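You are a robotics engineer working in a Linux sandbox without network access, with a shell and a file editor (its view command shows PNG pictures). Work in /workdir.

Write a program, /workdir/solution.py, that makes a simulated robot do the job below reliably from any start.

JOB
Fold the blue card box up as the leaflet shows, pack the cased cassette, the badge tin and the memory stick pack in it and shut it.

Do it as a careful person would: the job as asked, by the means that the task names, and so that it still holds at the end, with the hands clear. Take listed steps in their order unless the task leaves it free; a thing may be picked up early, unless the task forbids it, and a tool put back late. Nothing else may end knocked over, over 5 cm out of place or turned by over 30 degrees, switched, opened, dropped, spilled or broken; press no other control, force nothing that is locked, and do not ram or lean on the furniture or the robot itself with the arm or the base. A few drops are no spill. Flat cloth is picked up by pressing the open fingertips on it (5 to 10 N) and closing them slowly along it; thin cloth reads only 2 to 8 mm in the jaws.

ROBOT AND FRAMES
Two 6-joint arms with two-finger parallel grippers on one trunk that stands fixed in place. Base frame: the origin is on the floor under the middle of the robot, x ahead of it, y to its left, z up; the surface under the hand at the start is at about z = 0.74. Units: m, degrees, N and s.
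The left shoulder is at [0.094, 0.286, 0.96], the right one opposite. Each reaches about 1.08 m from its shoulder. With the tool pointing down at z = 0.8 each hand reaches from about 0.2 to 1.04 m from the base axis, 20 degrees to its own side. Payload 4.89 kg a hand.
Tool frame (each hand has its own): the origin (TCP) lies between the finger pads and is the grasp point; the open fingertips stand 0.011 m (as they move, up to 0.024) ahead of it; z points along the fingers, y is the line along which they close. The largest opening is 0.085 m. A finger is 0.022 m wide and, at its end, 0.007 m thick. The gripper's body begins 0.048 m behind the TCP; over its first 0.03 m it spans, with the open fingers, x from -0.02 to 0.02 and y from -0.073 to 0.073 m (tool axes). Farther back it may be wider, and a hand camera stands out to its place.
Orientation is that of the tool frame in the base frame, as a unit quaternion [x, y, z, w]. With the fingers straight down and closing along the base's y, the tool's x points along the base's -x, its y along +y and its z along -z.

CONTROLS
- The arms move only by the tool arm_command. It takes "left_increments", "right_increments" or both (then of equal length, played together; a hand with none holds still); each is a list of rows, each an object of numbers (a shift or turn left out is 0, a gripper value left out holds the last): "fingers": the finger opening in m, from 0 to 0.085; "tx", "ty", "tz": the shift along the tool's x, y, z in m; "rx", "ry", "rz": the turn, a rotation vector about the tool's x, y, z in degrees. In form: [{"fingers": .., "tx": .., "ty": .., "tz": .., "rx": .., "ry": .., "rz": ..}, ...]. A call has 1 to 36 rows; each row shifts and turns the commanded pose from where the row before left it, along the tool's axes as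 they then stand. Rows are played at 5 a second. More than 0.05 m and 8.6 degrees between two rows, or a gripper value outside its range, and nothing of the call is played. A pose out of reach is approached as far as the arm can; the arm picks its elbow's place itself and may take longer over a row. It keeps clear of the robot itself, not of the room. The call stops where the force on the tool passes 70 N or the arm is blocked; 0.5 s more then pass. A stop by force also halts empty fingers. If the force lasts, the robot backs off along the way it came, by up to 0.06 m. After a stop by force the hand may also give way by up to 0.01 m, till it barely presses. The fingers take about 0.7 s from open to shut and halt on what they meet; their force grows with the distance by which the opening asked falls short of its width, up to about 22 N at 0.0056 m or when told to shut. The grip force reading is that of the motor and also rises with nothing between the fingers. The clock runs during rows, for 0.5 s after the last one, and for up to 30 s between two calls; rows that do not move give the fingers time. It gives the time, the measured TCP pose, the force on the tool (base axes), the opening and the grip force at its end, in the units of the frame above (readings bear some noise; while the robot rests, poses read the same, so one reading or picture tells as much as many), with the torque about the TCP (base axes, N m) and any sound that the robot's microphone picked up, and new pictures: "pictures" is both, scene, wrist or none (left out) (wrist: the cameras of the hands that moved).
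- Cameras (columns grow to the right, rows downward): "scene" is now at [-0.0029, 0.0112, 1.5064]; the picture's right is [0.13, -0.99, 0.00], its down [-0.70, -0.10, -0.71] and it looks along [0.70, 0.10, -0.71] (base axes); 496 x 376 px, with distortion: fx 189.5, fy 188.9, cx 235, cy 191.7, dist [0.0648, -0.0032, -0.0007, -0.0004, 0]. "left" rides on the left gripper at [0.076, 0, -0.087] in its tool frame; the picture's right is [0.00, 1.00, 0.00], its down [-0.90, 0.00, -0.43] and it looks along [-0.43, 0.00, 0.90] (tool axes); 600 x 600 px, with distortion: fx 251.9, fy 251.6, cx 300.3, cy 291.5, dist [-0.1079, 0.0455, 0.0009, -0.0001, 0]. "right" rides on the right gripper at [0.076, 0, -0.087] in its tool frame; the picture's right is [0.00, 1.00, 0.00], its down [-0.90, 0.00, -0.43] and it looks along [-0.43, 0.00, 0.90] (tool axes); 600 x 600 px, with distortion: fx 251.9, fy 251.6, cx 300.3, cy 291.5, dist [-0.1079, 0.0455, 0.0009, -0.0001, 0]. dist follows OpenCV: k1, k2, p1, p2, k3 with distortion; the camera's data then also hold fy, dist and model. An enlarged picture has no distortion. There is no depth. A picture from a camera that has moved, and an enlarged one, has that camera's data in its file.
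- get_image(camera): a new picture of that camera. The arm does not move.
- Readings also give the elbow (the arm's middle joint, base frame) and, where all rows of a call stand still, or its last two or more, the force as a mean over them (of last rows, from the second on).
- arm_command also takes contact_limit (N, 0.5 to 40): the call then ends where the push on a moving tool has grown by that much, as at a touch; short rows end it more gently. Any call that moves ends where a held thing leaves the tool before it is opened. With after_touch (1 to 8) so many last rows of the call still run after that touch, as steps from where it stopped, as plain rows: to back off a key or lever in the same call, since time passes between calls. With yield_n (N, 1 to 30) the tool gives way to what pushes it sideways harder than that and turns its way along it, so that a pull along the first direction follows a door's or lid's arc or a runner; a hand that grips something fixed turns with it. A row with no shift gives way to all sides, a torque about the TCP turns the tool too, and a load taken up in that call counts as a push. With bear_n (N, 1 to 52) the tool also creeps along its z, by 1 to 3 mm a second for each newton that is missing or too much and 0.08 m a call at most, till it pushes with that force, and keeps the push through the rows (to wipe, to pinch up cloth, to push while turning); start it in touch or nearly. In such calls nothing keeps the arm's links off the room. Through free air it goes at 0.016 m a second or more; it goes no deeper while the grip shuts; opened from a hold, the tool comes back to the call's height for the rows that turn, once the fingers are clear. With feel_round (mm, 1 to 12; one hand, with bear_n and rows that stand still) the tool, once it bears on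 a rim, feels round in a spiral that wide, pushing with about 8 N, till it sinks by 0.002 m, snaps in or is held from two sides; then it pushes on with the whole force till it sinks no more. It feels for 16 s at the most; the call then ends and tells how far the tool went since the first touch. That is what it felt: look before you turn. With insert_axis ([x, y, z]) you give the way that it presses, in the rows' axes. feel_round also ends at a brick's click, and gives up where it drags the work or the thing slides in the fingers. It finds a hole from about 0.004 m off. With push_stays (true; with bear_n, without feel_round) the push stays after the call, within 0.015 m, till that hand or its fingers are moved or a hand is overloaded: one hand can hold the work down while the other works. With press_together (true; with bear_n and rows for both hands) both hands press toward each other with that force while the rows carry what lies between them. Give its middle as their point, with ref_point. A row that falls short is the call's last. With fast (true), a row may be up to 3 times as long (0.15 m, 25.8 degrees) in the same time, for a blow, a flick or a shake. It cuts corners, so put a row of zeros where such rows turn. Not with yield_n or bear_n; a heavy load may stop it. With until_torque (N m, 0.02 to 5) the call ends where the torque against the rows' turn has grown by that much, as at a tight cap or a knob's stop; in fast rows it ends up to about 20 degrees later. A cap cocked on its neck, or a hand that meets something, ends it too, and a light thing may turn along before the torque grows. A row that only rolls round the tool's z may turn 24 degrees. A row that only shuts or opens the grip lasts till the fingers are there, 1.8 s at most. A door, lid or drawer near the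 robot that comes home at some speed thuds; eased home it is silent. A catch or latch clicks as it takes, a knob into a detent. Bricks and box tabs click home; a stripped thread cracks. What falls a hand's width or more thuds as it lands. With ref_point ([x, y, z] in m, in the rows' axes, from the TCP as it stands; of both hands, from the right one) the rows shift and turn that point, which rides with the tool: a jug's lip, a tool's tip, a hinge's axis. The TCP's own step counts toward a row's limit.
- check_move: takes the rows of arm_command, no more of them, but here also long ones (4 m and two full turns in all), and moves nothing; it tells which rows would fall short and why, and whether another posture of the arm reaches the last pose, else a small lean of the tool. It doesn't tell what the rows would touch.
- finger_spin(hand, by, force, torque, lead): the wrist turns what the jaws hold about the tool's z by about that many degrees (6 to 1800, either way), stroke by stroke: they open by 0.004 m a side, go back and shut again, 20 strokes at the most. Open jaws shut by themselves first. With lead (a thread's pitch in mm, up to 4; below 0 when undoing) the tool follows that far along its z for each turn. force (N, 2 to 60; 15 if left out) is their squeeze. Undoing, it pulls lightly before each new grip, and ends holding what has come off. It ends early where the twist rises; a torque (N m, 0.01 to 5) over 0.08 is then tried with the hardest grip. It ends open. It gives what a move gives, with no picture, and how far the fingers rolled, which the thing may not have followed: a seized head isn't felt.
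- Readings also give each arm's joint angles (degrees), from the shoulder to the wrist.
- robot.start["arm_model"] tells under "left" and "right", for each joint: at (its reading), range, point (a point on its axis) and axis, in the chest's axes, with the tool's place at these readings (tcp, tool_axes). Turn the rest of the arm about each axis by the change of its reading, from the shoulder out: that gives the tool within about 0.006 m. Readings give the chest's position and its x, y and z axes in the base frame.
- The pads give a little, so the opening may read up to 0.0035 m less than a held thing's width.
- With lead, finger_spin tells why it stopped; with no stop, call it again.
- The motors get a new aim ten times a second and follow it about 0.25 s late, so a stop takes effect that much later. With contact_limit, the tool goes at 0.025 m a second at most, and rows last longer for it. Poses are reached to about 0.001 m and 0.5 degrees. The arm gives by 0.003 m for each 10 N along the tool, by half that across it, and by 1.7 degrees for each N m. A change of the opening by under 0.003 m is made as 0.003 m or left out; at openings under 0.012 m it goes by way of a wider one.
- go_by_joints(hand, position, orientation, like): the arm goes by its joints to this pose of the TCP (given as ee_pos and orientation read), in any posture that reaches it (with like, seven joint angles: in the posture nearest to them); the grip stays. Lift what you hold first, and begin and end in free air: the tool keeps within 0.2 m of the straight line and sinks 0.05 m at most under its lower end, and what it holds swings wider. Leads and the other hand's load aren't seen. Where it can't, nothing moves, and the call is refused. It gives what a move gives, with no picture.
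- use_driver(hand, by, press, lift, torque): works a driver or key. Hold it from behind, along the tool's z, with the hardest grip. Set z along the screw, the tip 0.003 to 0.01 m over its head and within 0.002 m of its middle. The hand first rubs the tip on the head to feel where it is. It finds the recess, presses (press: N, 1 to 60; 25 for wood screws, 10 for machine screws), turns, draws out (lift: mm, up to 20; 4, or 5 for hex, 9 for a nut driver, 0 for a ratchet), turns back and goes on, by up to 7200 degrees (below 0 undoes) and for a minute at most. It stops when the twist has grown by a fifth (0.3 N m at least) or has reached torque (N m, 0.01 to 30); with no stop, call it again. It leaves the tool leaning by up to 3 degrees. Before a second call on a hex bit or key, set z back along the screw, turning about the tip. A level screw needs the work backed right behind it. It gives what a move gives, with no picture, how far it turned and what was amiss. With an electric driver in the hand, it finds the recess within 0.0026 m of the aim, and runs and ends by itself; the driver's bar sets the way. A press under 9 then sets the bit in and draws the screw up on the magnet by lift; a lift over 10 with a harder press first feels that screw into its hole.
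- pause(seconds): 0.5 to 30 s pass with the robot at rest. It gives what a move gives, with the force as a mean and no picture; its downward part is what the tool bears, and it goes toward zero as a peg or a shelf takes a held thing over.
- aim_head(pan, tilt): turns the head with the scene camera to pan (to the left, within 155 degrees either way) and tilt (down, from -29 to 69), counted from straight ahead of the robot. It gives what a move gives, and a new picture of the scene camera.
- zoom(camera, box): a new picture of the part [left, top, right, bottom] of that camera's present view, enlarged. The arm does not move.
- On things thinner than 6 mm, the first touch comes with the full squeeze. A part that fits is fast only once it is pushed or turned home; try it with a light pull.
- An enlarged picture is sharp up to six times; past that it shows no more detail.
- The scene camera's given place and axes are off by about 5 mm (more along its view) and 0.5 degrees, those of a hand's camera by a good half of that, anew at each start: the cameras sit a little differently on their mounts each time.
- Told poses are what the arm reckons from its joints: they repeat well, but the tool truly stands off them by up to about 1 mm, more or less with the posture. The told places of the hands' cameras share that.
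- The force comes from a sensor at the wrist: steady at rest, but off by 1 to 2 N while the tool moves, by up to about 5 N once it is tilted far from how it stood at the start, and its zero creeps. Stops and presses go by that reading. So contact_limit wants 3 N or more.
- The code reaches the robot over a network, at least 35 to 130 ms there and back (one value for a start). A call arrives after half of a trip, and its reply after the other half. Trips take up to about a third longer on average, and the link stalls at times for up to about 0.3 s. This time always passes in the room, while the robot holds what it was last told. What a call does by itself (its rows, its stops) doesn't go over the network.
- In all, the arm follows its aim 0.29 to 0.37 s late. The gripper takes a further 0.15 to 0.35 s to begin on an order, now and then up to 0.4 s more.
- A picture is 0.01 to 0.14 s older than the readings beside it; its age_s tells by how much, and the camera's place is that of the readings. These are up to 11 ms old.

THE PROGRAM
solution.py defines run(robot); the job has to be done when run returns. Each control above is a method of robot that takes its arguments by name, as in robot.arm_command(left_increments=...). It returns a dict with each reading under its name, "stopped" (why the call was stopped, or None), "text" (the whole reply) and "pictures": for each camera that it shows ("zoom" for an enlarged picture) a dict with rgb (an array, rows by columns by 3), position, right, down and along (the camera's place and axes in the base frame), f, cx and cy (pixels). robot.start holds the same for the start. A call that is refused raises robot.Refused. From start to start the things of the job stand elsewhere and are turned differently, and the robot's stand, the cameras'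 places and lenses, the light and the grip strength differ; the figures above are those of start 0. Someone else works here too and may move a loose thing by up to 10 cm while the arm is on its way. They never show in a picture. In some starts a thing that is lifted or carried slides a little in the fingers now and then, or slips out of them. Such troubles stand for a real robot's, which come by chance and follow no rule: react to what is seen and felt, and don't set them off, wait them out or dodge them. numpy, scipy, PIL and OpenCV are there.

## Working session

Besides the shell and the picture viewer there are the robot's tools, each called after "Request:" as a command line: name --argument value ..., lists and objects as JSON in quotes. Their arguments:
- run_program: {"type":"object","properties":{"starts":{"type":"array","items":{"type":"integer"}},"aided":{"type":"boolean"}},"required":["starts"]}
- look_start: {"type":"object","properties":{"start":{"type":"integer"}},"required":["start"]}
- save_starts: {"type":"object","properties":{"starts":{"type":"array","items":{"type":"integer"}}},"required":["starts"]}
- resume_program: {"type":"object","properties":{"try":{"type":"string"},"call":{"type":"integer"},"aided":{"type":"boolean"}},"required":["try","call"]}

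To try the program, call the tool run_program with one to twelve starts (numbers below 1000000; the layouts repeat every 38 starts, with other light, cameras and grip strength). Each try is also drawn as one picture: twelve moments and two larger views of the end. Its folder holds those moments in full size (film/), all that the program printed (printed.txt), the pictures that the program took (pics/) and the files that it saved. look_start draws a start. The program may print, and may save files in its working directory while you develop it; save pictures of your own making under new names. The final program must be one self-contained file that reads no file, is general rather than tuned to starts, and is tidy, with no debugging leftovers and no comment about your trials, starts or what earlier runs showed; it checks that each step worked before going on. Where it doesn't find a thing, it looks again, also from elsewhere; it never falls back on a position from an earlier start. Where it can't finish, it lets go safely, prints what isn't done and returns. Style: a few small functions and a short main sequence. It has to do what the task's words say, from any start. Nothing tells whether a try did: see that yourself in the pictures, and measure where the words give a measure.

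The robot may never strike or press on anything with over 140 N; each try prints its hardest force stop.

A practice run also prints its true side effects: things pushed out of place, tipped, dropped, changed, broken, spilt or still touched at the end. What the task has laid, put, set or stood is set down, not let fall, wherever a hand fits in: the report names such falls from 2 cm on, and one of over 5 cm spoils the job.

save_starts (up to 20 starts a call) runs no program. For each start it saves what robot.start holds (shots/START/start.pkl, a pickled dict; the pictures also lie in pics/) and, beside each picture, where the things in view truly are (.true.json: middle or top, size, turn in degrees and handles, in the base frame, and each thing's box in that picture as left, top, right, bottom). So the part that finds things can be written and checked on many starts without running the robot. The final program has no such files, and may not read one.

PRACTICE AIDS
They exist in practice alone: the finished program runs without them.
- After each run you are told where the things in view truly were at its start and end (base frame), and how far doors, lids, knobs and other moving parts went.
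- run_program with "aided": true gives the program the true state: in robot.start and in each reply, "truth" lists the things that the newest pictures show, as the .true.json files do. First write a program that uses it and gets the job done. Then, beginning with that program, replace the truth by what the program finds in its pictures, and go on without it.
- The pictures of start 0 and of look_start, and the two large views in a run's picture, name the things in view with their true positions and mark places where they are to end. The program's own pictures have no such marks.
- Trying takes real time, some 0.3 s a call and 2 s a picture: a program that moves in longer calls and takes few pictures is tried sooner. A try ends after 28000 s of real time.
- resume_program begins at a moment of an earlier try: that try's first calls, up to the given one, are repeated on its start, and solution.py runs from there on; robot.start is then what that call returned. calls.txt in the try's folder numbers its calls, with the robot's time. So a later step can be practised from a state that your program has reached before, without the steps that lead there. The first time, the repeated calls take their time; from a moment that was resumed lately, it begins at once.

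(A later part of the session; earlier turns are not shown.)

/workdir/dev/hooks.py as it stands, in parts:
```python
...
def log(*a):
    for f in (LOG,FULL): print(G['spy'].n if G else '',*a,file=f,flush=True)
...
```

Request:
run_program --starts '[22,60,98,136,174,212]' --aided true

```text
start 22: the program ran to its end; ended at 389 s after 196 calls; force stops 0; side effects: merch tee was pushed out of place; picture: runs/105_start22/film.png
truly, at the start (base frame, m): blue card box middle [0.59, -0.187, 0.742], turned -140.0 degrees; cased cassette middle [0.691, 0.06, 0.775], turned 18.0 degrees; blue card box inside top [0.591, -0.188, 0.744], turned -140.0 degrees; badge tin middle [0.462, 0.175, 0.749], turned 89.0 degrees; memory stick pack middle [0.57, 0.089, 0.748], turned -94.0 degrees; cover nut middle [0.654, 0.39, 0.855], turned -90.0 degrees; tape echo mix knob middle [0.6, 0.306, 0.778], turned to 135.0 degrees (shut 0.0, open 270.0); head cover middle [0.654, 0.39, 0.827], turned -90.0 degrees; blue card box right side middle [0.498, -0.263, 0.743], turned to -0.0 degrees (shut 90.0, open 0.0); tape echo repeat knob middle [0.6, 0.348, 0.778], turned to 135.0 degrees (shut 0.0, open 270.0); blue card box right front ear middle [0.433, -0.184, 0.743], turned to -0.0 degrees (shut 90.0, open 0.0); blue card box front wall middle [0.527, -0.11, 0.742], turned to 0.0 degrees (shut 90.0, open 0.0); blue card box right back ear middle [0.561, -0.338, 0.743], turned to -0.0 degrees (shut 90.0, open 0.0); blue card box wall top middle [0.51, -0.09, 0.742], turned to 0.0 degrees (shut 90.0, open 0.0); tape echo time knob middle [0.6, 0.39, 0.778], turned to 135.0 degrees (shut 0.0, open 270.0); blue card box back wall middle [0.653, -0.263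, 0.743], turned to 0.2 degrees (shut 90.0, open 0.0)
truly, at the end (base frame, m): blue card box middle [0.575, -0.064, 0.741], turned -146.0 degrees; cased cassette middle [0.699, 0.092, 0.775], turned -12.0 degrees; blue card box inside top [0.576, -0.065, 0.743], turned -146.0 degrees; badge tin middle [0.462, 0.175, 0.749], turned 89.0 degrees; memory stick pack middle [0.578, 0.172, 0.748], turned -101.0 degrees; cracked pinch roller middle [0.59, 0.58, 0.747], turned -90.0 degrees; head cover middle [0.654, 0.39, 0.827], turned -90.0 degrees; teal t-shirt middle [0.635, -0.447, 0.766], its own corners (two of the hem, then the upper outer ends) [[0.645, -0.385, 0.746], [0.635, -0.393, 0.742], [0.701, -0.365, 0.741], [0.557, -0.444, 0.741]], the middle of its top edge [0.612, -0.455, 0.818], 17% lying open
truly, parts that move: tape echo mix knob turns from 0 (shut) to 270 (open) degrees: 135 at the start, 135 to 135 on the way, 135 at the end; blue card box right side turns from 90 (shut) to 0 (open) degrees: -0 at the start, -0 to 0.5 on the way, 0.3 at the end; tape echo repeat knob turns from 0 (shut) to 270 (open) degrees: 135 at the start, 135 to 135 on the way, 135 at the end; blue card box right front ear turns from 90 (shut) to 0 (open) degrees: -0 at the start, -0 to 0.9 on the way, 0.7 at the end; blue card box front wall turns from 90 (shut) to 0 (open) degrees: 0 at the start, 0 to 0.3 on the way, 0.3 at the end; blue card box right back ear turns from 90 (shut) to 0 (open) degrees: -0 at the start, -0 to 0.6 on the way, 0.5 at the end; blue card box wall top turns from 90 (shut) to 0 (open) degrees: 0 at the start, 0 to 0.3 on the way, 0.2 at the end; tape echo time knob turns from 0 (shut) to 270 (open) degrees: 135 at the start, 135 to 135 on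 the way, 135 at the end
FAILED in free_blank Trouble('enough')

start 60: the program ran to its end; ended at 332 s after 176 calls; force stops 0; side effects: merch tee was pushed out of place; picture: runs/105_start60/film.png
truly, at the start (base frame, m): blue card box middle [0.59, -0.187, 0.742], turned -140.0 degrees; cased cassette middle [0.691, 0.06, 0.775], turned 18.0 degrees; blue card box inside top [0.591, -0.188, 0.744], turned -140.0 degrees; badge tin middle [0.462, 0.175, 0.749], turned 89.0 degrees; memory stick pack middle [0.57, 0.089, 0.748], turned -94.0 degrees; cover nut middle [0.654, 0.39, 0.855], turned -90.0 degrees; head cover middle [0.654, 0.39, 0.827], turned -90.0 degrees; tape echo mix knob middle [0.6, 0.306, 0.778], turned to 135.0 degrees (shut 0.0, open 270.0); teal t-shirt middle [0.675, -0.508, 0.767], its own corners (two of the hem, then the upper outer ends) [[0.62, -0.531, 0.746], [0.645, -0.484, 0.742], [0.684, -0.542, 0.741], [0.672, -0.362, 0.748]], the middle of its top edge [0.714, -0.47, 0.742], 20% lying open; blue card box right lid wing middle [0.631, -0.407, 0.744], turned to 0.0 degrees (shut 90.0, open 0.0); tape echo repeat knob middle [0.6, 0.348, 0.778], turned to 135.0 degrees (shut 0.0, open 270.0); blue card box lid middle [0.713, -0.335, 0.743], turned to 0.0 degrees (shut 90.0, open 0.0); blue card box lid flap middle [0.771, -0.404, 0.744], turned to -0.0 degrees (shut 90.0, open 0.0); tape echo middle [0.689, 0.39, 0.8], turned -90.0 degrees; tape echo time knob middle [0.6, 0.39, 0.778], turned to 135.0 degrees (shut 0.0, open 270.0); blue card box right back ear middle [0.561, -0.338, 0.743], turned to -0.0 degrees (shut 90.0, open 0.0)
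truly, at the end (base frame, m): blue card box middle [0.599, -0.113, 0.742], turned -146.0 degrees; cased cassette middle [0.709, 0.077, 0.775], turned 7.0 degrees; blue card box inside top [0.6, -0.114, 0.743], turned -146.0 degrees; badge tin middle [0.462, 0.175, 0.749], turned 89.0 degrees; memory stick pack middle [0.583, 0.136, 0.748], turned -104.0 degrees; cracked pinch roller middle [0.59, 0.58, 0.747], turned -90.0 degrees; head cover middle [0.654, 0.39, 0.827], turned -90.0 degrees; teal t-shirt middle [0.645, -0.453, 0.766], its own corners (two of the hem, then the upper outer ends) [[0.596, -0.451, 0.748], [0.639, -0.442, 0.741], [0.681, -0.528, 0.741], [0.638, -0.373, 0.764]], the middle of its top edge [0.67, -0.424, 0.745], 20% lying open
truly, parts that move: tape echo mix knob turns from 0 (shut) to 270 (open) degrees: 135 at the start, 135 to 135 on the way, 135 at the end; blue card box right lid wing turns from 90 (shut) to 0 (open) degrees: 0 at the start, -1.4 to 6.4 on the way, 0.3 at the end; tape echo repeat knob turns from 0 (shut) to 270 (open) degrees: 135 at the start, 135 to 135 on the way, 135 at the end; blue card box lid turns from 90 (shut) to 0 (open) degrees: 0 at the start, -5.1 to 3.5 on the way, 0 at the end; blue card box lid flap turns from 90 (shut) to 0 (open) degrees: -0 at the start, -0 to 1.5 on the way, 0.7 at the end; tape echo time knob turns from 0 (shut) to 270 (open) degrees: 135 at the start, 135 to 135 on the way, 135 at the end; blue card box right back ear turns from 90 (shut) to 0 (open) degrees: -0 at the start, -0 to 0.5 on the way, 0.3 at the end; blue card box right side turns from 90 (shut) to 0 (open) degrees: -0 at the start, -0 to 0.4 on the way, 0.2 at the end
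FAILED in free_blank Trouble('enough')

start 98: the program ran to its end; ended at 171 s after 102 calls; force stops 0; side effects: set box on the floor; merch tee on the floor; merch tee was pushed out of place; picture: runs/105_start98/film.png
truly, at the start (base frame, m): blue card box middle [0.59, -0.186, 0.742], turned -140.0 degrees; cased cassette middle [0.691, 0.06, 0.775], turned 18.0 degrees; blue card box inside top [0.591, -0.188, 0.744], turned -140.0 degrees; badge tin middle [0.462, 0.175, 0.749], turned 89.0 degrees; memory stick pack middle [0.57, 0.089, 0.748], turned -93.0 degrees; cover nut middle [0.654, 0.39, 0.855], turned -90.0 degrees; tape echo mix knob middle [0.6, 0.306, 0.778], turned to 135.0 degrees (shut 0.0, open 270.0); head cover middle [0.654, 0.39, 0.827], turned -90.0 degrees; tape echo repeat knob middle [0.6, 0.348, 0.778], turned to 135.0 degrees (shut 0.0, open 270.0); tape echo time knob middle [0.6, 0.39, 0.778], turned to 135.0 degrees (shut 0.0, open 270.0); tape echo middle [0.689, 0.39, 0.8], turned -90.0 degrees; blue card box right lid wing middle [0.631, -0.407, 0.744], turned to 0.0 degrees (shut 90.0, open 0.0); blue card box lid middle [0.713, -0.335, 0.743], turned to 0.0 degrees (shut 90.0, open 0.0); teal t-shirt middle [0.675, -0.508, 0.767], its own corners (two of the hem, then the upper outer ends) [[0.62, -0.531, 0.746], [0.646, -0.484, 0.742], [0.684, -0.541, 0.741], [0.672, -0.361, 0.748]], the middle of its top edge [0.715, -0.47, 0.742], 20% lying open; blue card box lid flap middle [0.771, -0.404, 0.744], turned to -0.0 degrees (shut 90.0, open 0.0); blue card box right back ear middle [0.562, -0.338, 0.743], turned to -0.0 degrees (shut 90.0, open 0.0)
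truly, at the end (base frame, m): blue card box middle [0.603, -0.772, 0.008], turned 82.0 degrees; cased cassette middle [0.698, 0.083, 0.775], turned -3.0 degrees; blue card box inside top [0.601, -0.772, 0.01], turned 82.0 degrees; badge tin middle [0.462, 0.175, 0.749], turned 89.0 degrees; memory stick pack middle [0.578, 0.15, 0.748], turned -95.0 degrees; cover nut middle [0.654, 0.39, 0.855], turned -90.0 degrees; tape echo time knob middle [0.6, 0.39, 0.778], turned to 135.0 degrees (shut 0.0, open 270.0); cracked pinch roller middle [0.59, 0.58, 0.747], turned -90.0 degrees; head cover middle [0.654, 0.39, 0.827], turned -90.0 degrees; tape echo repeat knob middle [0.6, 0.348, 0.778], turned to 135.0 degrees (shut 0.0, open 270.0); tape echo mix knob middle [0.6, 0.306, 0.778], turned to 135.0 degrees (shut 0.0, open 270.0)
truly, parts that move: tape echo mix knob turns from 0 (shut) to 270 (open) degrees: 135 at the start, 135 to 135 on the way, 135 at the end; tape echo repeat knob turns from 0 (shut) to 270 (open) degrees: 135 at the start, 135 to 135 on the way, 135 at the end; tape echo time knob turns from 0 (shut) to 270 (open) degrees: 135 at the start, 135 to 135 on the way, 135 at the end; blue card box right lid wing turns from 90 (shut) to 0 (open) degrees: 0 at the start, -5.2 to 5.7 on the way, 1.2 at the end; blue card box lid turns from 90 (shut) to 0 (open) degrees: 0 at the start, -4.8 to 0.5 on the way, -0.1 at the end; blue card box lid flap turns from 90 (shut) to 0 (open) degrees: -0 at the start, -0 to 3.8 on the way, 1.3 at the end; blue card box right back ear turns from 90 (shut) to 0 (open) degrees: -0 at the start, -0 to 0.5 on the way, 0.4 at the end; blue card box right side turns from 90 (shut) to 0 (open) degrees: -0 at the start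, -0 to 0.6 on the way, 0.5 at the end
FAILED in free_blank Trouble('the box is not to be seen in the shape that it should have')

start 136: the program ran to its end; ended at 330 s after 179 calls; force stops 1, the hardest at 70 N; side effects: merch tee was pushed out of place; picture: runs/105_start136/film.png
truly, at the start (base frame, m): blue card box middle [0.59, -0.186, 0.742], turned -140.0 degrees; cased cassette middle [0.691, 0.06, 0.775], turned 18.0 degrees; blue card box inside top [0.591, -0.188, 0.744], turned -140.0 degrees; badge tin middle [0.462, 0.175, 0.749], turned 89.0 degrees; memory stick pack middle [0.57, 0.089, 0.748], turned -93.0 degrees; cover nut middle [0.654, 0.39, 0.855], turned -90.0 degrees; head cover middle [0.654, 0.39, 0.827], turned -90.0 degrees; tape echo middle [0.689, 0.39, 0.8], turned -90.0 degrees; tape echo mix knob middle [0.6, 0.306, 0.778], turned to 135.0 degrees (shut 0.0, open 270.0); tape echo repeat knob middle [0.6, 0.348, 0.778], turned to 135.0 degrees (shut 0.0, open 270.0); blue card box right back ear middle [0.562, -0.338, 0.743], turned to -0.0 degrees (shut 90.0, open 0.0); tape echo time knob middle [0.6, 0.39, 0.778], turned to 135.0 degrees (shut 0.0, open 270.0); blue card box right lid wing middle [0.631, -0.407, 0.744], turned to 0.0 degrees (shut 90.0, open 0.0); blue card box right side middle [0.498, -0.262, 0.743], turned to -0.0 degrees (shut 90.0, open 0.0); blue card box back wall middle [0.653, -0.263, 0.743], turned to 0.2 degrees (shut 90.0, open 0.0); blue card box lid middle [0.713, -0.335, 0.743], turned to 0.0 degrees (shut 90.0, open 0.0)
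truly, at the end (base frame, m): blue card box middle [0.501, -0.15, 0.741], turned 172.0 degrees; cased cassette middle [0.704, 0.091, 0.775], turned -10.0 degrees; blue card box inside top [0.501, -0.152, 0.743], turned 172.0 degrees; badge tin middle [0.462, 0.175, 0.749], turned 89.0 degrees; memory stick pack middle [0.595, 0.154, 0.748], turned -133.0 degrees; blue card box lid flap middle [0.464, -0.43, 0.742], turned to 0.9 degrees (shut 90.0, open 0.0); blue card box right lid wing middle [0.367, -0.33, 0.744], turned to 0.6 degrees (shut 90.0, open 0.0); teal t-shirt middle [0.522, -0.478, 0.763], its own corners (two of the hem, then the upper outer ends) [[0.542, -0.528, 0.741], [0.555, -0.454, 0.742], [0.681, -0.459, 0.745], [0.383, -0.336, 0.742]], the middle of its top edge [0.479, -0.411, 0.748], 26% lying open; blue card box lid middle [0.475, -0.341, 0.744], turned to -7.6 degrees (shut 90.0, open 0.0); blue card box right back ear middle [0.37, -0.232, 0.742], turned to 0.4 degrees (shut 90.0, open 0.0); cracked pinch roller middle [0.59, 0.58, 0.747], turned -90.0 degrees; head cover middle [0.654, 0.39, 0.827], turned -90.0 degrees; blue card box back wall middle [0.488, -0.248, 0.744], turned to 5.9 degrees (shut 90.0, open 0.0); blue card box left lid wing middle [0.583, -0.358, 0.744], turned to 1.3 degrees (shut 90.0, open 0.0)
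truly, parts that move: tape echo mix knob turns from 0 (shut) to 270 (open) degrees: 135 at the start, 135 to 135 on the way, 135 at the end; tape echo repeat knob turns from 0 (shut) to 270 (open) degrees: 135 at the start, 135 to 135 on the way, 135 at the end; blue card box right back ear turns from 90 (shut) to 0 (open) degrees: -0 at the start, -0 to 0.5 on the way, 0.4 at the end; tape echo time knob turns from 0 (shut) to 270 (open) degrees: 135 at the start, 135 to 135 on the way, 135 at the end; blue card box right lid wing turns from 90 (shut) to 0 (open) degrees: 0 at the start, -0.7 to 9.3 on the way, 0.6 at the end; blue card box right side turns from 90 (shut) to 0 (open) degrees: -0 at the start, -0 to 0.5 on the way, 0.3 at the end; blue card box back wall turns from 90 (shut) to 0 (open) degrees: 0.2 at the start, -1 to 7.3 on the way, 5.9 at the end; blue card box lid turns from 90 (shut) to 0 (open) degrees: 0 at the start, -14.9 to 0.9 on the way, -7.6 at the end
Looking again, because an arm was stopped: stopped in row 1 (left hand): the force on the tool passed its limit at 70 N (the readings are from after the stop); the commanded pose is now the measured one.
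FAILED in free_blank Trouble('enough')

start 174: the program ran to its end; ended at 306 s after 174 calls; force stops 0; side effects: merch tee was pushed out of place; picture: runs/105_start174/film.png
truly, at the start (base frame, m): blue card box middle [0.59, -0.187, 0.742], turned -140.0 degrees; cased cassette middle [0.691, 0.06, 0.775], turned 18.0 degrees; blue card box inside top [0.591, -0.188, 0.744], turned -140.0 degrees; badge tin middle [0.462, 0.175, 0.749], turned 89.0 degrees; memory stick pack middle [0.57, 0.089, 0.748], turned -94.0 degrees; cover nut middle [0.654, 0.39, 0.855], turned -90.0 degrees; tape echo mix knob middle [0.6, 0.306, 0.778], turned to 135.0 degrees (shut 0.0, open 270.0); head cover middle [0.654, 0.39, 0.827], turned -90.0 degrees; tape echo repeat knob middle [0.6, 0.348, 0.778], turned to 135.0 degrees (shut 0.0, open 270.0); teal t-shirt middle [0.675, -0.508, 0.767], its own corners (two of the hem, then the upper outer ends) [[0.62, -0.531, 0.746], [0.645, -0.484, 0.742], [0.684, -0.542, 0.741], [0.672, -0.362, 0.748]], the middle of its top edge [0.714, -0.47, 0.742], 20% lying open; tape echo time knob middle [0.6, 0.39, 0.778], turned to 135.0 degrees (shut 0.0, open 270.0); blue card box right lid wing middle [0.631, -0.407, 0.744], turned to 0.0 degrees (shut 90.0, open 0.0); tape echo middle [0.689, 0.39, 0.8], turned -90.0 degrees; blue card box lid middle [0.713, -0.335, 0.743], turned to 0.0 degrees (shut 90.0, open 0.0); blue card box lid flap middle [0.771, -0.404, 0.744], turned to -0.0 degrees (shut 90.0, open 0.0); blue card box right back ear middle [0.561, -0.338, 0.743], turned to -0.0 degrees (shut 90.0, open 0.0)
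truly, at the end (base frame, m): blue card box middle [0.633, -0.261, 0.741], turned 173.0 degrees; cased cassette middle [0.704, 0.065, 0.775], turned 19.0 degrees; blue card box inside top [0.633, -0.263, 0.743], turned 173.0 degrees; badge tin middle [0.462, 0.175, 0.749], turned 89.0 degrees; memory stick pack middle [0.57, 0.089, 0.748], turned -94.0 degrees; blue card box right lid wing middle [0.5, -0.439, 0.764], turned to -0.3 degrees (shut 90.0, open 0.0); blue card box lid flap middle [0.597, -0.537, 0.785], turned to 0.8 degrees (shut 90.0, open 0.0); blue card box right back ear middle [0.502, -0.344, 0.742], turned to 0.9 degrees (shut 90.0, open 0.0); teal t-shirt middle [0.597, -0.558, 0.765], its own corners (two of the hem, then the upper outer ends) [[0.61, -0.55, 0.745], [0.637, -0.497, 0.742], [0.718, -0.533, 0.741], [0.522, -0.443, 0.772]], the middle of its top edge [0.58, -0.554, 0.783], 21% lying open; cover nut middle [0.654, 0.39, 0.855], turned -90.0 degrees; tape echo time knob middle [0.6, 0.39, 0.778], turned to 135.0 degrees (shut 0.0, open 270.0); blue card box lid middle [0.608, -0.451, 0.763], turned to 8.7 degrees (shut 90.0, open 0.0); cracked pinch roller middle [0.59, 0.58, 0.747], turned -90.0 degrees; head cover middle [0.654, 0.39, 0.827], turned -90.0 degrees; tape echo repeat knob middle [0.6, 0.348, 0.778], turned to 135.0 degrees (shut 0.0, open 270.0); tape echo mix knob middle [0.6, 0.306, 0.778], turned to 135.0 degrees (shut 0.0, open 270.0)
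truly, parts that move: tape echo mix knob turns from 0 (shut) to 270 (open) degrees: 135 at the start, 135 to 135 on the way, 135 at the end; tape echo repeat knob turns from 0 (shut) to 270 (open) degrees: 135 at the start, 135 to 135 on the way, 135 at the end; tape echo time knob turns from 0 (shut) to 270 (open) degrees: 135 at the start, 135 to 135 on the way, 135 at the end; blue card box right lid wing turns from 90 (shut) to 0 (open) degrees: 0 at the start, -4.7 to 4 on the way, -0.3 at the end; blue card box lid turns from 90 (shut) to 0 (open) degrees: 0 at the start, -2.3 to 30.3 on the way, 8.7 at the end; blue card box lid flap turns from 90 (shut) to 0 (open) degrees: -0 at the start, -1.2 to 1.4 on the way, 0.8 at the end; blue card box right back ear turns from 90 (shut) to 0 (open) degrees: -0 at the start, -0 to 1.3 on the way, 0.9 at the end; blue card box right side turns from 90 (shut) to 0 (open) degrees: -0 at the start, -0 to 1.5 on the way, 1 at the end
FAILED in free_blank Trouble('enough')

start 212: the program ran to its end; ended at 176 s after 103 calls; force stops 0; side effects: none; picture: runs/105_start212/film.png
truly, at the start (base frame, m): blue card box middle [0.59, -0.187, 0.742], turned -140.0 degrees; cased cassette middle [0.691, 0.06, 0.775], turned 18.0 degrees; blue card box inside top [0.591, -0.188, 0.744], turned -140.0 degrees; badge tin middle [0.462, 0.175, 0.749], turned 89.0 degrees; memory stick pack middle [0.57, 0.089, 0.748], turned -94.0 degrees; cover nut middle [0.654, 0.39, 0.855], turned -90.0 degrees; head cover middle [0.654, 0.39, 0.827], turned -90.0 degrees; tape echo mix knob middle [0.6, 0.306, 0.778], turned to 135.0 degrees (shut 0.0, open 270.0); tape echo repeat knob middle [0.6,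 0.348, 0.778], turned to 135.0 degrees (shut 0.0, open 270.0); tape echo time knob middle [0.6, 0.39, 0.778], turned to 135.0 degrees (shut 0.0, open 270.0); tape echo middle [0.689, 0.39, 0.8], turned -90.0 degrees; blue card box back wall middle [0.653, -0.263, 0.743], turned to 0.2 degrees (shut 90.0, open 0.0); blue card box right back ear middle [0.561, -0.338, 0.743], turned to -0.0 degrees (shut 90.0, open 0.0); blue card box lid middle [0.713, -0.335, 0.743], turned to 0.0 degrees (shut 90.0, open 0.0); blue card box right side middle [0.498, -0.263, 0.743], turned to -0.0 degrees (shut 90.0, open 0.0); blue card box left back ear middle [0.744, -0.186, 0.742], turned to -0.0 degrees (shut 90.0, open 0.0)
truly, at the end (base frame, m): blue card box middle [0.57, -0.073, 0.742], turned -146.0 degrees; cased cassette middle [0.697, 0.087, 0.775], turned -8.0 degrees; blue card box inside top [0.571, -0.074, 0.743], turned -146.0 degrees; badge tin middle [0.462, 0.175, 0.749], turned 89.0 degrees; memory stick pack middle [0.575, 0.161, 0.748], turned -87.0 degrees; cover nut middle [0.654, 0.39, 0.855], turned -90.0 degrees; tape echo time knob middle [0.6, 0.39, 0.778], turned to 135.0 degrees (shut 0.0, open 270.0); cracked pinch roller middle [0.59, 0.58, 0.747], turned -90.0 degrees; head cover middle [0.654, 0.39, 0.827], turned -90.0 degrees; tape echo repeat knob middle [0.6, 0.348, 0.778], turned to 135.0 degrees (shut 0.0, open 270.0); teal t-shirt middle [0.648, -0.507, 0.767], its own corners (two of the hem, then the upper outer ends) [[0.61, -0.527, 0.746], [0.633, -0.485, 0.742], [0.684, -0.535, 0.741], [0.617, -0.442, 0.752]], the middle of its top edge [0.683, -0.447, 0.742], 18% lying open; tape echo mix knob middle [0.6, 0.306, 0.778], turned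 to 135.0 degrees (shut 0.0, open 270.0)
truly, parts that move: tape echo mix knob turns from 0 (shut) to 270 (open) degrees: 135 at the start, 135 to 135 on the way, 135 at the end; tape echo repeat knob turns from 0 (shut) to 270 (open) degrees: 135 at the start, 135 to 135 on the way, 135 at the end; tape echo time knob turns from 0 (shut) to 270 (open) degrees: 135 at the start, 135 to 135 on the way, 135 at the end; blue card box back wall turns from 90 (shut) to 0 (open) degrees: 0.2 at the start, -0.7 to 9.5 on the way, 1.3 at the end; blue card box right back ear turns from 90 (shut) to 0 (open) degrees: -0 at the start, -0 to 0.8 on the way, 0.8 at the end; blue card box lid turns from 90 (shut) to 0 (open) degrees: 0 at the start, -12.5 to 1 on the way, -1.8 at the end; blue card box right side turns from 90 (shut) to 0 (open) degrees: -0 at the start, -0 to 0.5 on the way, 0.4 at the end; blue card box left back ear turns from 90 (shut) to 0 (open) degrees: -0 at the start, -0 to 0.7 on the way, 0.7 at the end
```

```bash
cd /workdir; for s in 22 60 98 136 174 212; do echo "=== $s"; sed -n '/== free_blank/,$p' runs/105_start$s/log.txt | grep -v -e 'pic$' -e NOTE | cut -c1-330 | head -40; done
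```

```text
=== 22
23 == free_blank t=44
25 caught 927 [ 87.9 239.7]
26 teal 4422 [ 692.3 -517. ]
29 drag [-18.1 108.5] 0
34 look 0.77 581.0,-90.1,-141.4 T(580,-91,-142,0)
36 caught 695 [ 93.7 238.1]
39 drag [-8.2 49.3] 0
40   STOP stopped in row 3 (left hand): the held thing left the tool; the commanded pose is now the 
45 look 0.75 575.9,-48.4,-142.8 T(574,-49,-143,0)
47 caught 641 [ 94.3 239.8]
47 variant A hold [ 55. 270.] pinch [112.8 269.9] out [ 0.1 -1. ]
85 7/41/w6 7/41/w6 6/41/w5 11/41/w5 14/41/w5 15/40/w5 11/40/w4 5/40/w4 10/40/w4 1/40/w4 2/40/w4 2/39/w4 1/39/w4 2/39/w4 2/39/w4 2/39/w4 1/39/w4 2/39/w4 2/39/w4 2/39/w4 2/39/w4 2/39/w4 2/39/w4
89 released L[60,277,8]F[-0,-2,39]w0 R[143,321,140]F[-1,1,-1]w61
96 look 0.68 578.9,-63.7,-145.8 T(578,-65,-146,0)
98 caught 257 [ 86.8 275. ]
98 variant A hold [ 50. 275.] pinch [101.2 284.4] out [-0.4 -0.9]
134 2/34/w12 1/34/w12 2/34/w12 2/34/w12 1/34/w12 2/34/w12 2/34/w12 2/34/w12 2/34/w12 2/34/w12 2/34/w12 2/34/w12 2/34/w12 2/34/w12 2/34/w12 2/33/w12 2/34/w12 2/34/w12 2/33/w12 2/34/w12 2/33/w12 2/33/w12 2/33/w12
138 released L[56,281,8]F[1,-5,33]w0 R[153,316,136]F[-1,2,-0]w60
145 look 0.66 577.1,-62.6,-146.1 T(576,-63,-146,0)
147 caught 317 [ 86.7 275. ]
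147 variant A hold [ 45. 280.] pinch [101.1 284.7] out [-0.4 -0.9]
183 2/37/w8 1/36/w8 2/36/w8 2/36/w8 2/36/w8 2/35/w8 2/35/w8 2/35/w8 2/35/w8 2/35/w8 2/36/w8 1/35/w8 2/35/w8 1/35/w8 2/35/w8 2/35/w8 2/35/w8 2/35/w8 2/36/w8 2/36/w8 2/36/w8 2/35/w8 2/35/w8
187 released L[52,286,9]F[1,-6,34]w0 R[153,319,136]F[-1,1,-1]w61
194 look 0.71 576.3,-62.9,-145.8 T(575,-64,-146,0)
196 caught 12 [ 72.8 309.5]
196 FAILED Traceback (most recent call last):
  File "solution.py", line 1608, in run
    try: st(b)
         ~~^^^
  File "solution.py", line 1046, in free_blank
    shove(bench, peel, hold, pinch)
    ~~~~~^^^^^^^^^^^^^^^^^^^^^^^^^^
  File "solution.py", line 931, in shove
    bench.arms.attempt(action, bench, *arguments)
    ~~~~~~~~~~~~~~~~~~^^^^^^^^^^^^^^^^^^^^^^^^^^^
  File "solution.py", line 166, in attempt
    action(*arguments)
    ~~~~~~^^^^^^^^^^^^
  File "solution.py", line 1660, in peel
    if NP[0]>3: raise Trouble('enough')
=== 60
23 == free_blank t=46
25 caught 901 [ 88.3 239.7]
26 teal 4399 [ 689.7 -518.4]
29 drag [-12.8  77. ] 0
34 look 0.77 584.0,-124.3,-141.9 T(584,-124,-142,0)
36 caught 709 [ 92.8 239.8]
36 variant B hold [ 35. 225.] pinch [ 87.3 230.4] out [ 0. -1.]
66 1/37/w2 2/36/w2 9/39/w2 9/38/w2 20/38/w2 1/36/w2 0/37/w2 1/35/w2 0/39/w2 1/36/w2 1/39/w2 1/38/w2 1/35/w2 2/37/w2 2/37/w2 5/37/w2 7/37/w2
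70 released L[40,231,9]F[1,-2,36]w0 R[115,270,141]F[0,1,0]w61
77 look 0.61 591.3,-131.6,-144.0 T(591,-132,-144,1)
79 caught 845 [ 84.9 254.5]
82 drag [-8.2 49.3] 0
87 look 0.64 583.2,-96.9,-146.9 T(583,-97,-147,0)
89 caught 632 [ 78.7 263.9]
89 variant B hold [ 35. 240.] pinch [ 72.7 258.8] out [-0.4 -0.9]
120 4/38/w8 8/39/w8 11/38/w7 16/39/w7 1/37/w7 12/39/w7 13/39/w6 17/39/w6 13/40/w4 21/40/w4 19/40/w4 14/39/w3 22/40/w3 28/41/w3 29/40/w3 29/39/w3 1/36/w3
124 released L[40,247,9]F[-1,2,36]w0 R[110,286,138]F[0,-0,0]w60
131 look 0.69 598.2,-111.5,-146.5 T(599,-112,-146,0)
133 caught 586 [ 88.3 260.4]
133 variant B hold [ 40. 240.] pinch [ 81.1 256.5] out [-0.3 -0.9]
163 0/35/w9 1/35/w9 0/35/w9 0/34/w9 1/34/w9 0/34/w9 1/34/w9 1/34/w9 0/34/w9 0/34/w9 0/34/w9 0/34/w9 1/34/w9 1/34/w9 0/34/w9 1/34/w9 0/34/w9
167 released L[45,244,8]F[4,-7,33]w0 R[118,285,138]F[1,-0,-0]w60
174 look 0.70 598.8,-112.2,-146.5 T(599,-113,-146,0)
176 caught 239 [111.8 250.7]
176 FAILED Traceback (most recent call last):
  File "solution.py", line 1608, in run
    try: st(b)
         ~~^^^
  File "solution.py", line 1046, in free_blank
    shove(bench, peel, hold, pinch)
    ~~~~~^^^^^^^^^^^^^^^^^^^^^^^^^^
  File "solution.py", line 931, in shove
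    bench.arms.attempt(action, bench, *arguments)
    ~~~~~~~~~~~~~~~~~~^^^^^^^^^^^^^^^^^^^^^^^^^^^
  File "solution.py", line 166, in attempt
    action(*arguments)
    ~~~~~~^^^^^^^^^^^^
  File "solution.py", line 1660, in peel
    if NP[0]>3: raise Trouble('enough')
                ^^^^^^^^^^^^^^^^^^^^^^^
=== 98
23 == free_blank t=42
25 caught 941 [ 88.2 239.2]
26 teal 4406 [ 689.  -519.2]
29 drag [-17.9 108.5] 0
34 look 0.76 579.9,-103.9,-142.8 T(579,-103,-143,0)
36 caught 734 [ 91.3 240.2]
39 drag [-8.1 49.3] 0
44 look 0.76 576.1,-67.3,-143.8 T(575,-67,-144,0)
46 caught 696 [ 91.7 240.9]
46 variant C hold [ 50. 270.] pinch [113.  270.8] out [ 0. -1.]
79 3/35/w7 3/36/w7 4/35/w7 8/35/w7 11/34/w7 16/37/w7 18/37/w7 19/39/w6 16/39/w6 19/39/w5 19/38/w5 20/39/w5 24/38/w5 25/38/w5 25/39/w5 27/38/w5 28/39/w5 22/38/w5 25/39/w5
83 released L[61,276,9]F[5,4,35]w0 R[192,377,139]F[2,-0,1]w60
90 LOOK FAILED 0.00 660.1,48.7,-127.8 T(603,-772,82,3)
94 LOOK FAILED 0.05 956.1,420.7,-273.0 T(603,-772,82,3)
98 LOOK FAILED 0.06 964.1,424.7,-273.0 T(603,-772,82,3)
102 LOOK FAILED 0.05 960.1,420.7,-273.0 T(603,-772,82,3)
102 FAILED Traceback (most recent call last):
  File "solution.py", line 1608, in run
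    try: st(b)
         ~~^^^
  File "solution.py", line 1046, in free_blank
    shove(bench, peel, hold, pinch)
    ~~~~~^^^^^^^^^^^^^^^^^^^^^^^^^^
  File "solution.py", line 934, in shove
    bench.look()
    ~~~~~~~~~~^^
  File "solution.py", line 678, in look
    raise Trouble('the box is not to be seen in the shape that it should have')
<run_path>.Trouble: the box is not to be seen in the shape that it should have

=== 136
23 == free_blank t=44
25 caught 928 [ 87.9 239.5]
26 teal 4413 [ 691.7 -518.1]
29 drag [-17.7 108.6] 0
34 look 0.77 582.6,-102.3,-142.8 T(581,-102,-143,0)
36 caught 743 [ 91.5 239.5]
39   STOP stopped in row 3 (left hand): the held thing left the tool; the commanded pose is now the 
40 drag [-8.1 49.3] 0
45 look 0.75 578.1,-57.5,-143.7 T(576,-57,-144,0)
47 caught 706 [ 92.3 239.2]
47 variant D hold [ 50. 270.] pinch [113.4 270.3] out [ 0. -1.]
58   STOP stopped in row 1 (left hand): the force on the tool passed its limit at 70 N (the readings
66 look 0.66 575.6,-72.5,-148.0 T(573,-73,-148,1) lid=0/-9
68 caught 470 [ 93.3 252.7]
68 variant D hold [ 60. 250.] pinch [111.1 272.6] out [-0.2 -1. ]
73   STOP stopped in row 3 (right hand): the held thing left the tool; the commanded pose is now the
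105 1/34/w0 2/34/w0 1/33/w0 1/34/w0 1/34/w0 1/33/w0 2/34/w0 1/33/w0 1/34/w0 1/33/w0 1/33/w0 1/33/w0 1/33/w0 1/33/w0 1/33/w0 1/34/w0 1/33/w0 2/33/w0 1/33/w0 1/33/w0 1/33/w0 1/33/w0 0/33/w0
109 released L[65,257,9]F[0,-7,32]w0 R[151,320,139]F[-1,1,1]w60
116 look 0.69 506.2,-133.4,-169.6 T(504,-133,-170,0) lid=0/-6
118 caught 1077 [ 41.7 273.4]
118 variant D hold [ -0. 260.] pinch [ 43.6 319.6] out [ 0.1 -1. ]
154 0/37/w9 1/36/w9 1/37/w9 2/36/w9 2/36/w9 1/36/w9 0/35/w9 1/36/w9 2/36/w9 3/36/w9 5/35/w9 8/34/w9 11/35/w9 12/35/w9 15/35/w9 17/36/w9 21/39/w9 22/43/w9 24/44/w9 23/44/w9 24/45/w9 23/46/w9 24/44/w9
158 released L[2,270,9]F[-1,5,32]w0 R[46,381,139]F[-1,1,1]w61
165 look 0.67 455.4,-147.6,-180.3 T(454,-147,180,0) lid=0/-8
167 caught 885 [-34.5 279.6]
170   STOP stopped in row 4 (left hand): the held thing left the tool; the commanded pose is now the 
171 drag [66.9  0. ] 0
172   STOP stopped in row 3 (left hand): the held thing left the tool; the commanded pose is now the 
177 look 0.65 502.6,-150.3,-187.4 T(501,-150,172,0) lid=0/-8
179 caught 1172 [-30.6 272.9]
179 FAILED Traceback (most recent call last):
  File "solution.py", line 1608, in run
    try: st(b)
         ~~^^^
  File "solution.py", line 1046, in free_blank
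    shove(bench, peel, hold, pinch)
    ~~~~~^^^^^^^^^^^^^^^^^^^^^^^^^^
  File "solution.py", line 931, in shove
    bench.arms.attempt(action, bench, *arguments)
    ~~~~~~~~~~~~~~~~~~^^^^^^^^^^^^^^^^^^^^^^^^^^^
=== 174
23 == free_blank t=42
25 caught 897 [ 87.7 239.7]
26 teal 4407 [ 690.1 -518.4]
29 drag [-7.9 49.4] 0
34 look 0.80 585.9,-146.4,-141.9 T(586,-146,-142,0)
36 caught 776 [ 90.6 239.4]
36 variant E hold [ 25. 185.] pinch [ 62.5 201.3] out [ 0.1 -1. ]
64   STOP stopped in row 3 (right hand): the held thing left the tool; the commanded pose is now the
71 28/44/w3 27/44/w3 25/39/w2 25/41/w2 25/40/w2 29/42/w2 25/38/w2 29/40/w2 1/33/w0 1/33/w0 1/33/w0 1/33/w0 1/33/w0 1/34/w0 1/34/w0 1/34/w0 1/34/w0 1/34/w0 2/34/w0 1/34/w0
75 released L[32,192,9]F[2,-9,39]w0 R[137,314,141]F[-0,1,-1]w60
82 look 0.65 602.7,-163.6,-139.6 T(601,-163,-140,1)
84 caught 653 [ 96.5 244. ]
84 variant E hold [ 55. 185.] pinch [ 92.6 203. ] out [ 0.2 -1. ]
101 25/42/w4 25/43/w4 27/44/w4 31/44/w4
105 released L[63,190,9]F[-1,3,30]w0 R[106,223,139]F[-0,1,-2]w60
112 look 0.62 643.7,-163.2,-151.8 T(643,-163,-152,0)
114 caught 788 [ 84.8 249.6]
114 variant E hold [ 40. 180.] pinch [ 71.8 204.8] out [-0.3 -1. ]
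147 24/43/w3 23/43/w3 15/38/w3 23/40/w3 25/40/w3 15/32/w3 21/30/w3 25/32/w3 25/30/w3 25/33/w3 18/31/w3 26/31/w3 18/33/w2 28/34/w2 24/31/w2 23/31/w2 24/31/w2 21/30/w2 22/30/w2 24/30/w2
151 released L[48,188,9]F[1,1,29]w0 R[167,302,142]F[-0,1,-1]w60
158 LOOK FAILED 0.23 655.7,-279.2,-175.8 T(647,-330,171,0) lid=0/11
162 look 0.47 646.4,-329.6,-188.5 T(647,-330,171,0) lid=0/11
164 caught 825 [ 64.4 257.1]
167 drag [-13.   81.5] 0
172 look 0.49 632.9,-261.4,-187.3 T(633,-261,173,0) lid=0/9
174 caught 885 [ 66.1 261.6]
174 FAILED Traceback (most recent call last):
  File "solution.py", line 1608, in run
    try: st(b)
         ~~^^^
  File "solution.py", line 1046, in free_blank
    shove(bench, peel, hold, pinch)
    ~~~~~^^^^^^^^^^^^^^^^^^^^^^^^^^
  File "solution.py", line 931, in shove
    bench.arms.attempt(action, bench, *arguments)
    ~~~~~~~~~~~~~~~~~~^^^^^^^^^^^^^^^^^^^^^^^^^^^
  File "solution.py", line 166, in attempt
    action(*arguments)
    ~~~~~~^^^^^^^^^^^^
  File "solution.py", line 1660, in peel
=== 212
23 == free_blank t=42
25 caught 934 [ 87.9 239.4]
26 teal 4385 [ 694.7 -517.4]
29 drag [-18.9 108.4] 0
34 look 0.73 578.6,-97.9,-142.7 T(577,-97,-143,0)
36 caught 695 [ 92.9 239.6]
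39 drag [-8.6 49.3] 0
40   STOP stopped in row 3 (left hand): the held thing left the tool; the commanded pose is now the 
45 look 0.77 573.7,-58.4,-143.3 T(573,-58,-144,0)
47 caught 672 [ 92.9 239. ]
47 variant F hold [ 50. 270.] pinch [114.4 269.2] out [ 0. -1.]
85 9/40/w7 10/38/w7 1/39/w7 2/38/w7 3/39/w7 5/38/w7 9/38/w7 7/39/w7 11/39/w7 14/39/w6 16/38/w6 2/38/w6 2/38/w6 2/38/w6 2/38/w6 2/38/w6 2/38/w6 2/38/w6 3/38/w6 2/38/w6 2/38/w6 2/38/w6 2/38/w6 2/38/w6
89 released L[59,277,9]F[2,2,38]w0 R[186,364,140]F[-1,-0,-1]w61
96 look 0.74 570.9,-73.4,-145.6 T(570,-73,-146,0)
98 caught 0 
99 teal 3606 [ 670.8 -525.6]
99 shirt off by 25.280386322782473
101 look 0.83 570.9,-73.6,-145.6 T(570,-73,-146,0) flap=-6/0 lw=-2 rw=-1/0
103 limits -420.0 881.0 460.0
103 done t=176
```

```bash
cd /workdir; for s in 98 212 174 136; do ls runs/105_start$s/pics | grep zoom.png | tr '\n' ' '; echo; done; python3 - <<'E'
from PIL import Image, ImageDraw
import glob
rows=[]
for s in (98,212,174,136):
    L=[l.split() for l in open(f'runs/105_start{s}/log.txt')]
    calls=[int(l[0]) for l in L if len(l)>1 and l[1]=='pic']
    print(s,calls)
E
sed -n '/^7[5-9] \|^8[0-9] /p' runs/105_start98/full.txt | cut -c1-160
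```

```text
003_zoom.png 005_zoom.png 013_zoom.png 016_zoom.png 027_zoom.png 029_zoom.png 031_zoom.png 032_zoom.png 040_zoom.png 042_zoom.png 045_zoom.png 053_zoom.png 055_zoom.png 058_zoom.png 082_zoom.png 100_zoom.png 105_zoom.png 110_zoom.png 112_zoom.png 115_zoom.png 116_zoom.png 119_zoom.png 120_zoom.png 123_zoom.png 124_zoom.png 
003_zoom.png 005_zoom.png 013_zoom.png 016_zoom.png 027_zoom.png 028_zoom.png 031_zoom.png 032_zoom.png 040_zoom.png 042_zoom.png 045_zoom.png 054_zoom.png 056_zoom.png 059_zoom.png 083_zoom.png 106_zoom.png 111_zoom.png 116_zoom.png 118_zoom.png 121_zoom.png 122_zoom.png 124_zoom.png 127_zoom.png 
003_zoom.png 005_zoom.png 013_zoom.png 016_zoom.png 027_zoom.png 028_zoom.png 031_zoom.png 032_zoom.png 040_zoom.png 042_zoom.png 044_zoom.png 068_zoom.png 089_zoom.png 094_zoom.png 099_zoom.png 101_zoom.png 104_zoom.png 126_zoom.png 130_zoom.png 135_zoom.png 137_zoom.png 140_zoom.png 160_zoom.png 178_zoom.png 183_zoom.png 187_zoom.png 189_zoom.png 193_zoom.png 194_zoom.png 196_zoom.png 203_zoom.png 205_zoom.png 207_zoom.png 
003_zoom.png 006_zoom.png 014_zoom.png 016_zoom.png 028_zoom.png 029_zoom.png 031_zoom.png 032_zoom.png 040_zoom.png 042_zoom.png 045_zoom.png 054_zoom.png 057_zoom.png 059_zoom.png 081_zoom.png 083_zoom.png 086_zoom.png 109_zoom.png 131_zoom.png 136_zoom.png 141_zoom.png 143_zoom.png 145_zoom.png 166_zoom.png 186_zoom.png 191_zoom.png 195_zoom.png 198_zoom.png 200_zoom.png 209_zoom.png 211_zoom.png 213_zoom.png 
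98 [65, 80, 84]
212 [66, 86, 90]
174 [55, 72, 76, 102, 106, 132, 148, 152]
136 [87, 106, 110, 136, 155, 159]
75 peel:1676 L[63,280,10]F[10,15,34]w0 R[195,381,31]F[-17,-18,-4]w5 
76 peel:1676 L[64,279,10]F[10,15,34]w0 R[200,389,31]F[-18,-19,-5]w5 
77 peel:1676 L[64,279,11]F[11,14,35]w0 R[206,396,31]F[-20,-20,-5]w5 
78 peel:1676 L[65,279,10]F[11,14,34]w0 R[214,406,32]F[-15,-16,-4]w5 
79 peel:1676 L[65,279,11]F[11,13,35]w0 R[218,413,31]F[-17,-18,-4]w5 
79 3/35/w7 3/36/w7 4/35/w7 8/35/w7 11/34/w7 16/37/w7 18/37/w7 19/39/w6 16/39/w6 19/39/w5 19/38/w5 20/39/w5 24/38/w5 25/38/w5 25/39/w5 27/38/w5 28/39/w5 22/38/w5
80 pic
81 peel:1682 L[62,277,10]F[7,7,35]w0 R[191,375,23]F[2,0,2]w5 
82 grip:138 L[62,277,9]F[7,7,35]w0 R[193,376,29]F[2,-0,2]w60 
83 lift:161 L[61,276,9]F[5,4,35]w0 R[192,377,139]F[2,-0,1]w60 
83 released L[61,276,9]F[5,4,35]w0 R[192,377,139]F[2,-0,1]w60
84 pic
85 peel:1686 L[59,272,12]F[-2,2,-2]w0 R[192,377,138]F[2,-0,1]w60 
86 lift:161 L[59,272,117]F[-1,1,-1]w0 R[192,377,138]F[2,-0,1]w60 
87 step_aside:640 L[-190,-262,169]F[0,-0,0]w0 R[249,336,169]F[1,-0,0]w0 
89 step_aside:640 L[-249,-193,170]F[0,0,1]w0 R[303,234,169]F[1,-0,0]w0 
```

```bash
cd /workdir; python3 - <<'E'
from PIL import Image, ImageDraw
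N=[(98,82),(98,100),(98,105),(212,83),(212,106),(212,111),(174,160),(174,178),(174,183),(136,109),(136,131),(136,136)]
W=Image.new('RGB',(3*520,4*390))
for i,(s,n) in enumerate(N):
    im=Image.open(f'runs/105_start{s}/pics/{n:03d}_zoom.png').convert('RGB').resize((520,390))
    ImageDraw.Draw(im).text((5,5),f'{s} {n}',fill='yellow')
    W.paste(im,(i%3*520,i//3*390))
W.save('/tmp/s22.png')
E
sed -n '/^10[6-9] \|^11[0-9] /p' runs/105_start136/full.txt | cut -c1-130;  sed -n '/^4[89] \|^5[0-9] \|^6[0-3] /p' runs/105_start136/full.txt | cut -c1-130; sed -n '/^14[7-9] \|^15[0-9] /p' runs/105_start174/full.txt | cut -c1-130
```

```text
106 pic
107 peel:1682 L[65,257,9]F[0,-7,32]w0 R[150,318,24]F[-1,1,1]w0 
108 grip:138 L[65,257,9]F[0,-7,32]w0 R[150,319,29]F[-0,1,1]w60 
109 lift:161 L[65,257,9]F[0,-7,32]w0 R[151,320,139]F[-1,1,1]w60 
109 released L[65,257,9]F[0,-7,32]w0 R[151,320,139]F[-1,1,1]w60
110 pic
111 peel:1686 L[66,256,16]F[-1,-2,-1]w0 R[150,320,139]F[-0,1,1]w60 
112 lift:161 L[66,255,120]F[-1,-2,-0]w0 R[150,320,139]F[-1,1,1]w60 
113 step_aside:640 L[-172,-275,170]F[-0,-0,-0]w0 R[226,364,169]F[-1,-0,-1]w0 
115 step_aside:640 L[-67,-310,171]F[-0,-1,-0]w0 R[65,438,171]F[-0,-1,-0]w0 
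116 look 0.69 506.2,-133.4,-169.6 T(504,-133,-170,0) lid=0/-6
117 stand_off:633 L[88,-660,299]F[0,-0,-1]w85 R[269,322,300]F[-0,-1,-1]w85 
118 caught 1077 [ 41.7 273.4]
118 variant D hold [ -0. 260.] pinch [ 43.6 319.6] out [ 0.1 -1. ]
119 pinch_cloth:988 L[88,-661,299]F[-0,0,0]w85 R[44,321,88]F[-1,-0,1]w70 
48 pinch_cloth:988 L[-105,-613,300]F[-0,-0,-0]w85 R[113,270,87]F[0,1,0]w70 
49 pinch_cloth:989 L[-105,-613,300]F[-0,-0,-0]w85 R[113,270,6]F[-0,1,2]w70 
50 pinch_cloth:990 L[-105,-613,300]F[-0,-0,-0]w85 R[112,269,5]F[-0,-0,3]w6 
51 grip:138 L[-105,-613,300]F[-1,-0,0]w85 R[112,269,5]F[0,-0,3]w6 
52 pinch_cloth:992 L[-105,-613,300]F[-0,-0,0]w85 R[113,268,19]F[0,0,-0]w6 
53 peel:1666 L[-105,-613,299]F[-0,-1,0]w85 R[118,276,25]F[-1,0,0]w6 
54 peel:1667 L[13,217,111]F[-2,-1,0]w0 R[118,276,25]F[-1,0,0]w6 
55 press:153 L[53,271,16]F[-4,-8,12]w0 R[119,277,22]F[1,5,-7]w6 
56 push:148 L[54,273,9]F[-0,-7,32]w0 R[118,276,22]F[-1,2,-10]w6 
57 push:148 L[54,274,9]F[0,-7,37]w0 R[118,276,23]F[-0,1,-9]w6 
58   STOP stopped in row 1 (left hand): the force on the tool passed its limit at 70 N (the readings
59 grip:138 L[52,274,15]F[-2,-1,3]w30 R[117,276,24]F[1,-0,-0]w6 
60 grip:138 L[53,274,15]F[-2,-1,4]w30 R[118,277,25]F[-0,0,-0]w36 
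61 lift:161 L[53,275,116]F[-2,-2,0]w30 R[118,277,25]F[-0,0,0]w36 
62 lift:161 L[53,275,117]F[-2,-2,0]w30 R[118,277,119]F[0,-0,0]w36 
63 step_aside:640 L[-190,-259,171]F[-1,-1,0]w0 R[249,337,170]F[-1,-2,-1]w0 
147 peel:1676 L[51,190,9]F[6,11,28]w0 R[200,335,101]F[-14,-13,-14]w2 
147 24/43/w3 23/43/w3 15/38/w3 23/40/w3 25/40/w3 15/32/w3 21/30/w3 25/32/w3 25/30/w3 25/33/w3 18/31/w3 26/31/w3 18/33/w2 28/34/w2 
148 pic
149 peel:1682 L[49,188,9]F[1,2,29]w0 R[168,302,32]F[7,6,10]w2 
150 grip:138 L[48,188,9]F[2,1,29]w0 R[169,305,39]F[-0,-1,1]w60 
151 lift:161 L[48,188,9]F[1,1,29]w0 R[167,302,142]F[-0,1,-1]w60 
151 released L[48,188,9]F[1,1,29]w0 R[167,302,142]F[-0,1,-1]w60
152 pic
153 peel:1686 L[48,185,15]F[-0,-1,-1]w0 R[166,302,141]F[-0,1,-1]w60 
154 lift:161 L[47,185,118]F[-0,-1,-1]w0 R[166,302,141]F[-0,1,-1]w60 
155 step_aside:640 L[-154,-286,169]F[-0,-0,-1]w0 R[207,381,172]F[-0,0,-0]w0 
157 step_aside:640 L[-22,-310,170]F[-0,-1,-1]w0 R[31,435,172]F[-0,-0,-0]w0 
158 LOOK FAILED 0.23 655.7,-279.2,-175.8 T(647,-330,171,0) lid=0/11
159 stand_off:633 L[299,-800,300]F[-1,-2,0]w85 R[372,196,300]F[-0,0,-0]w85 
```

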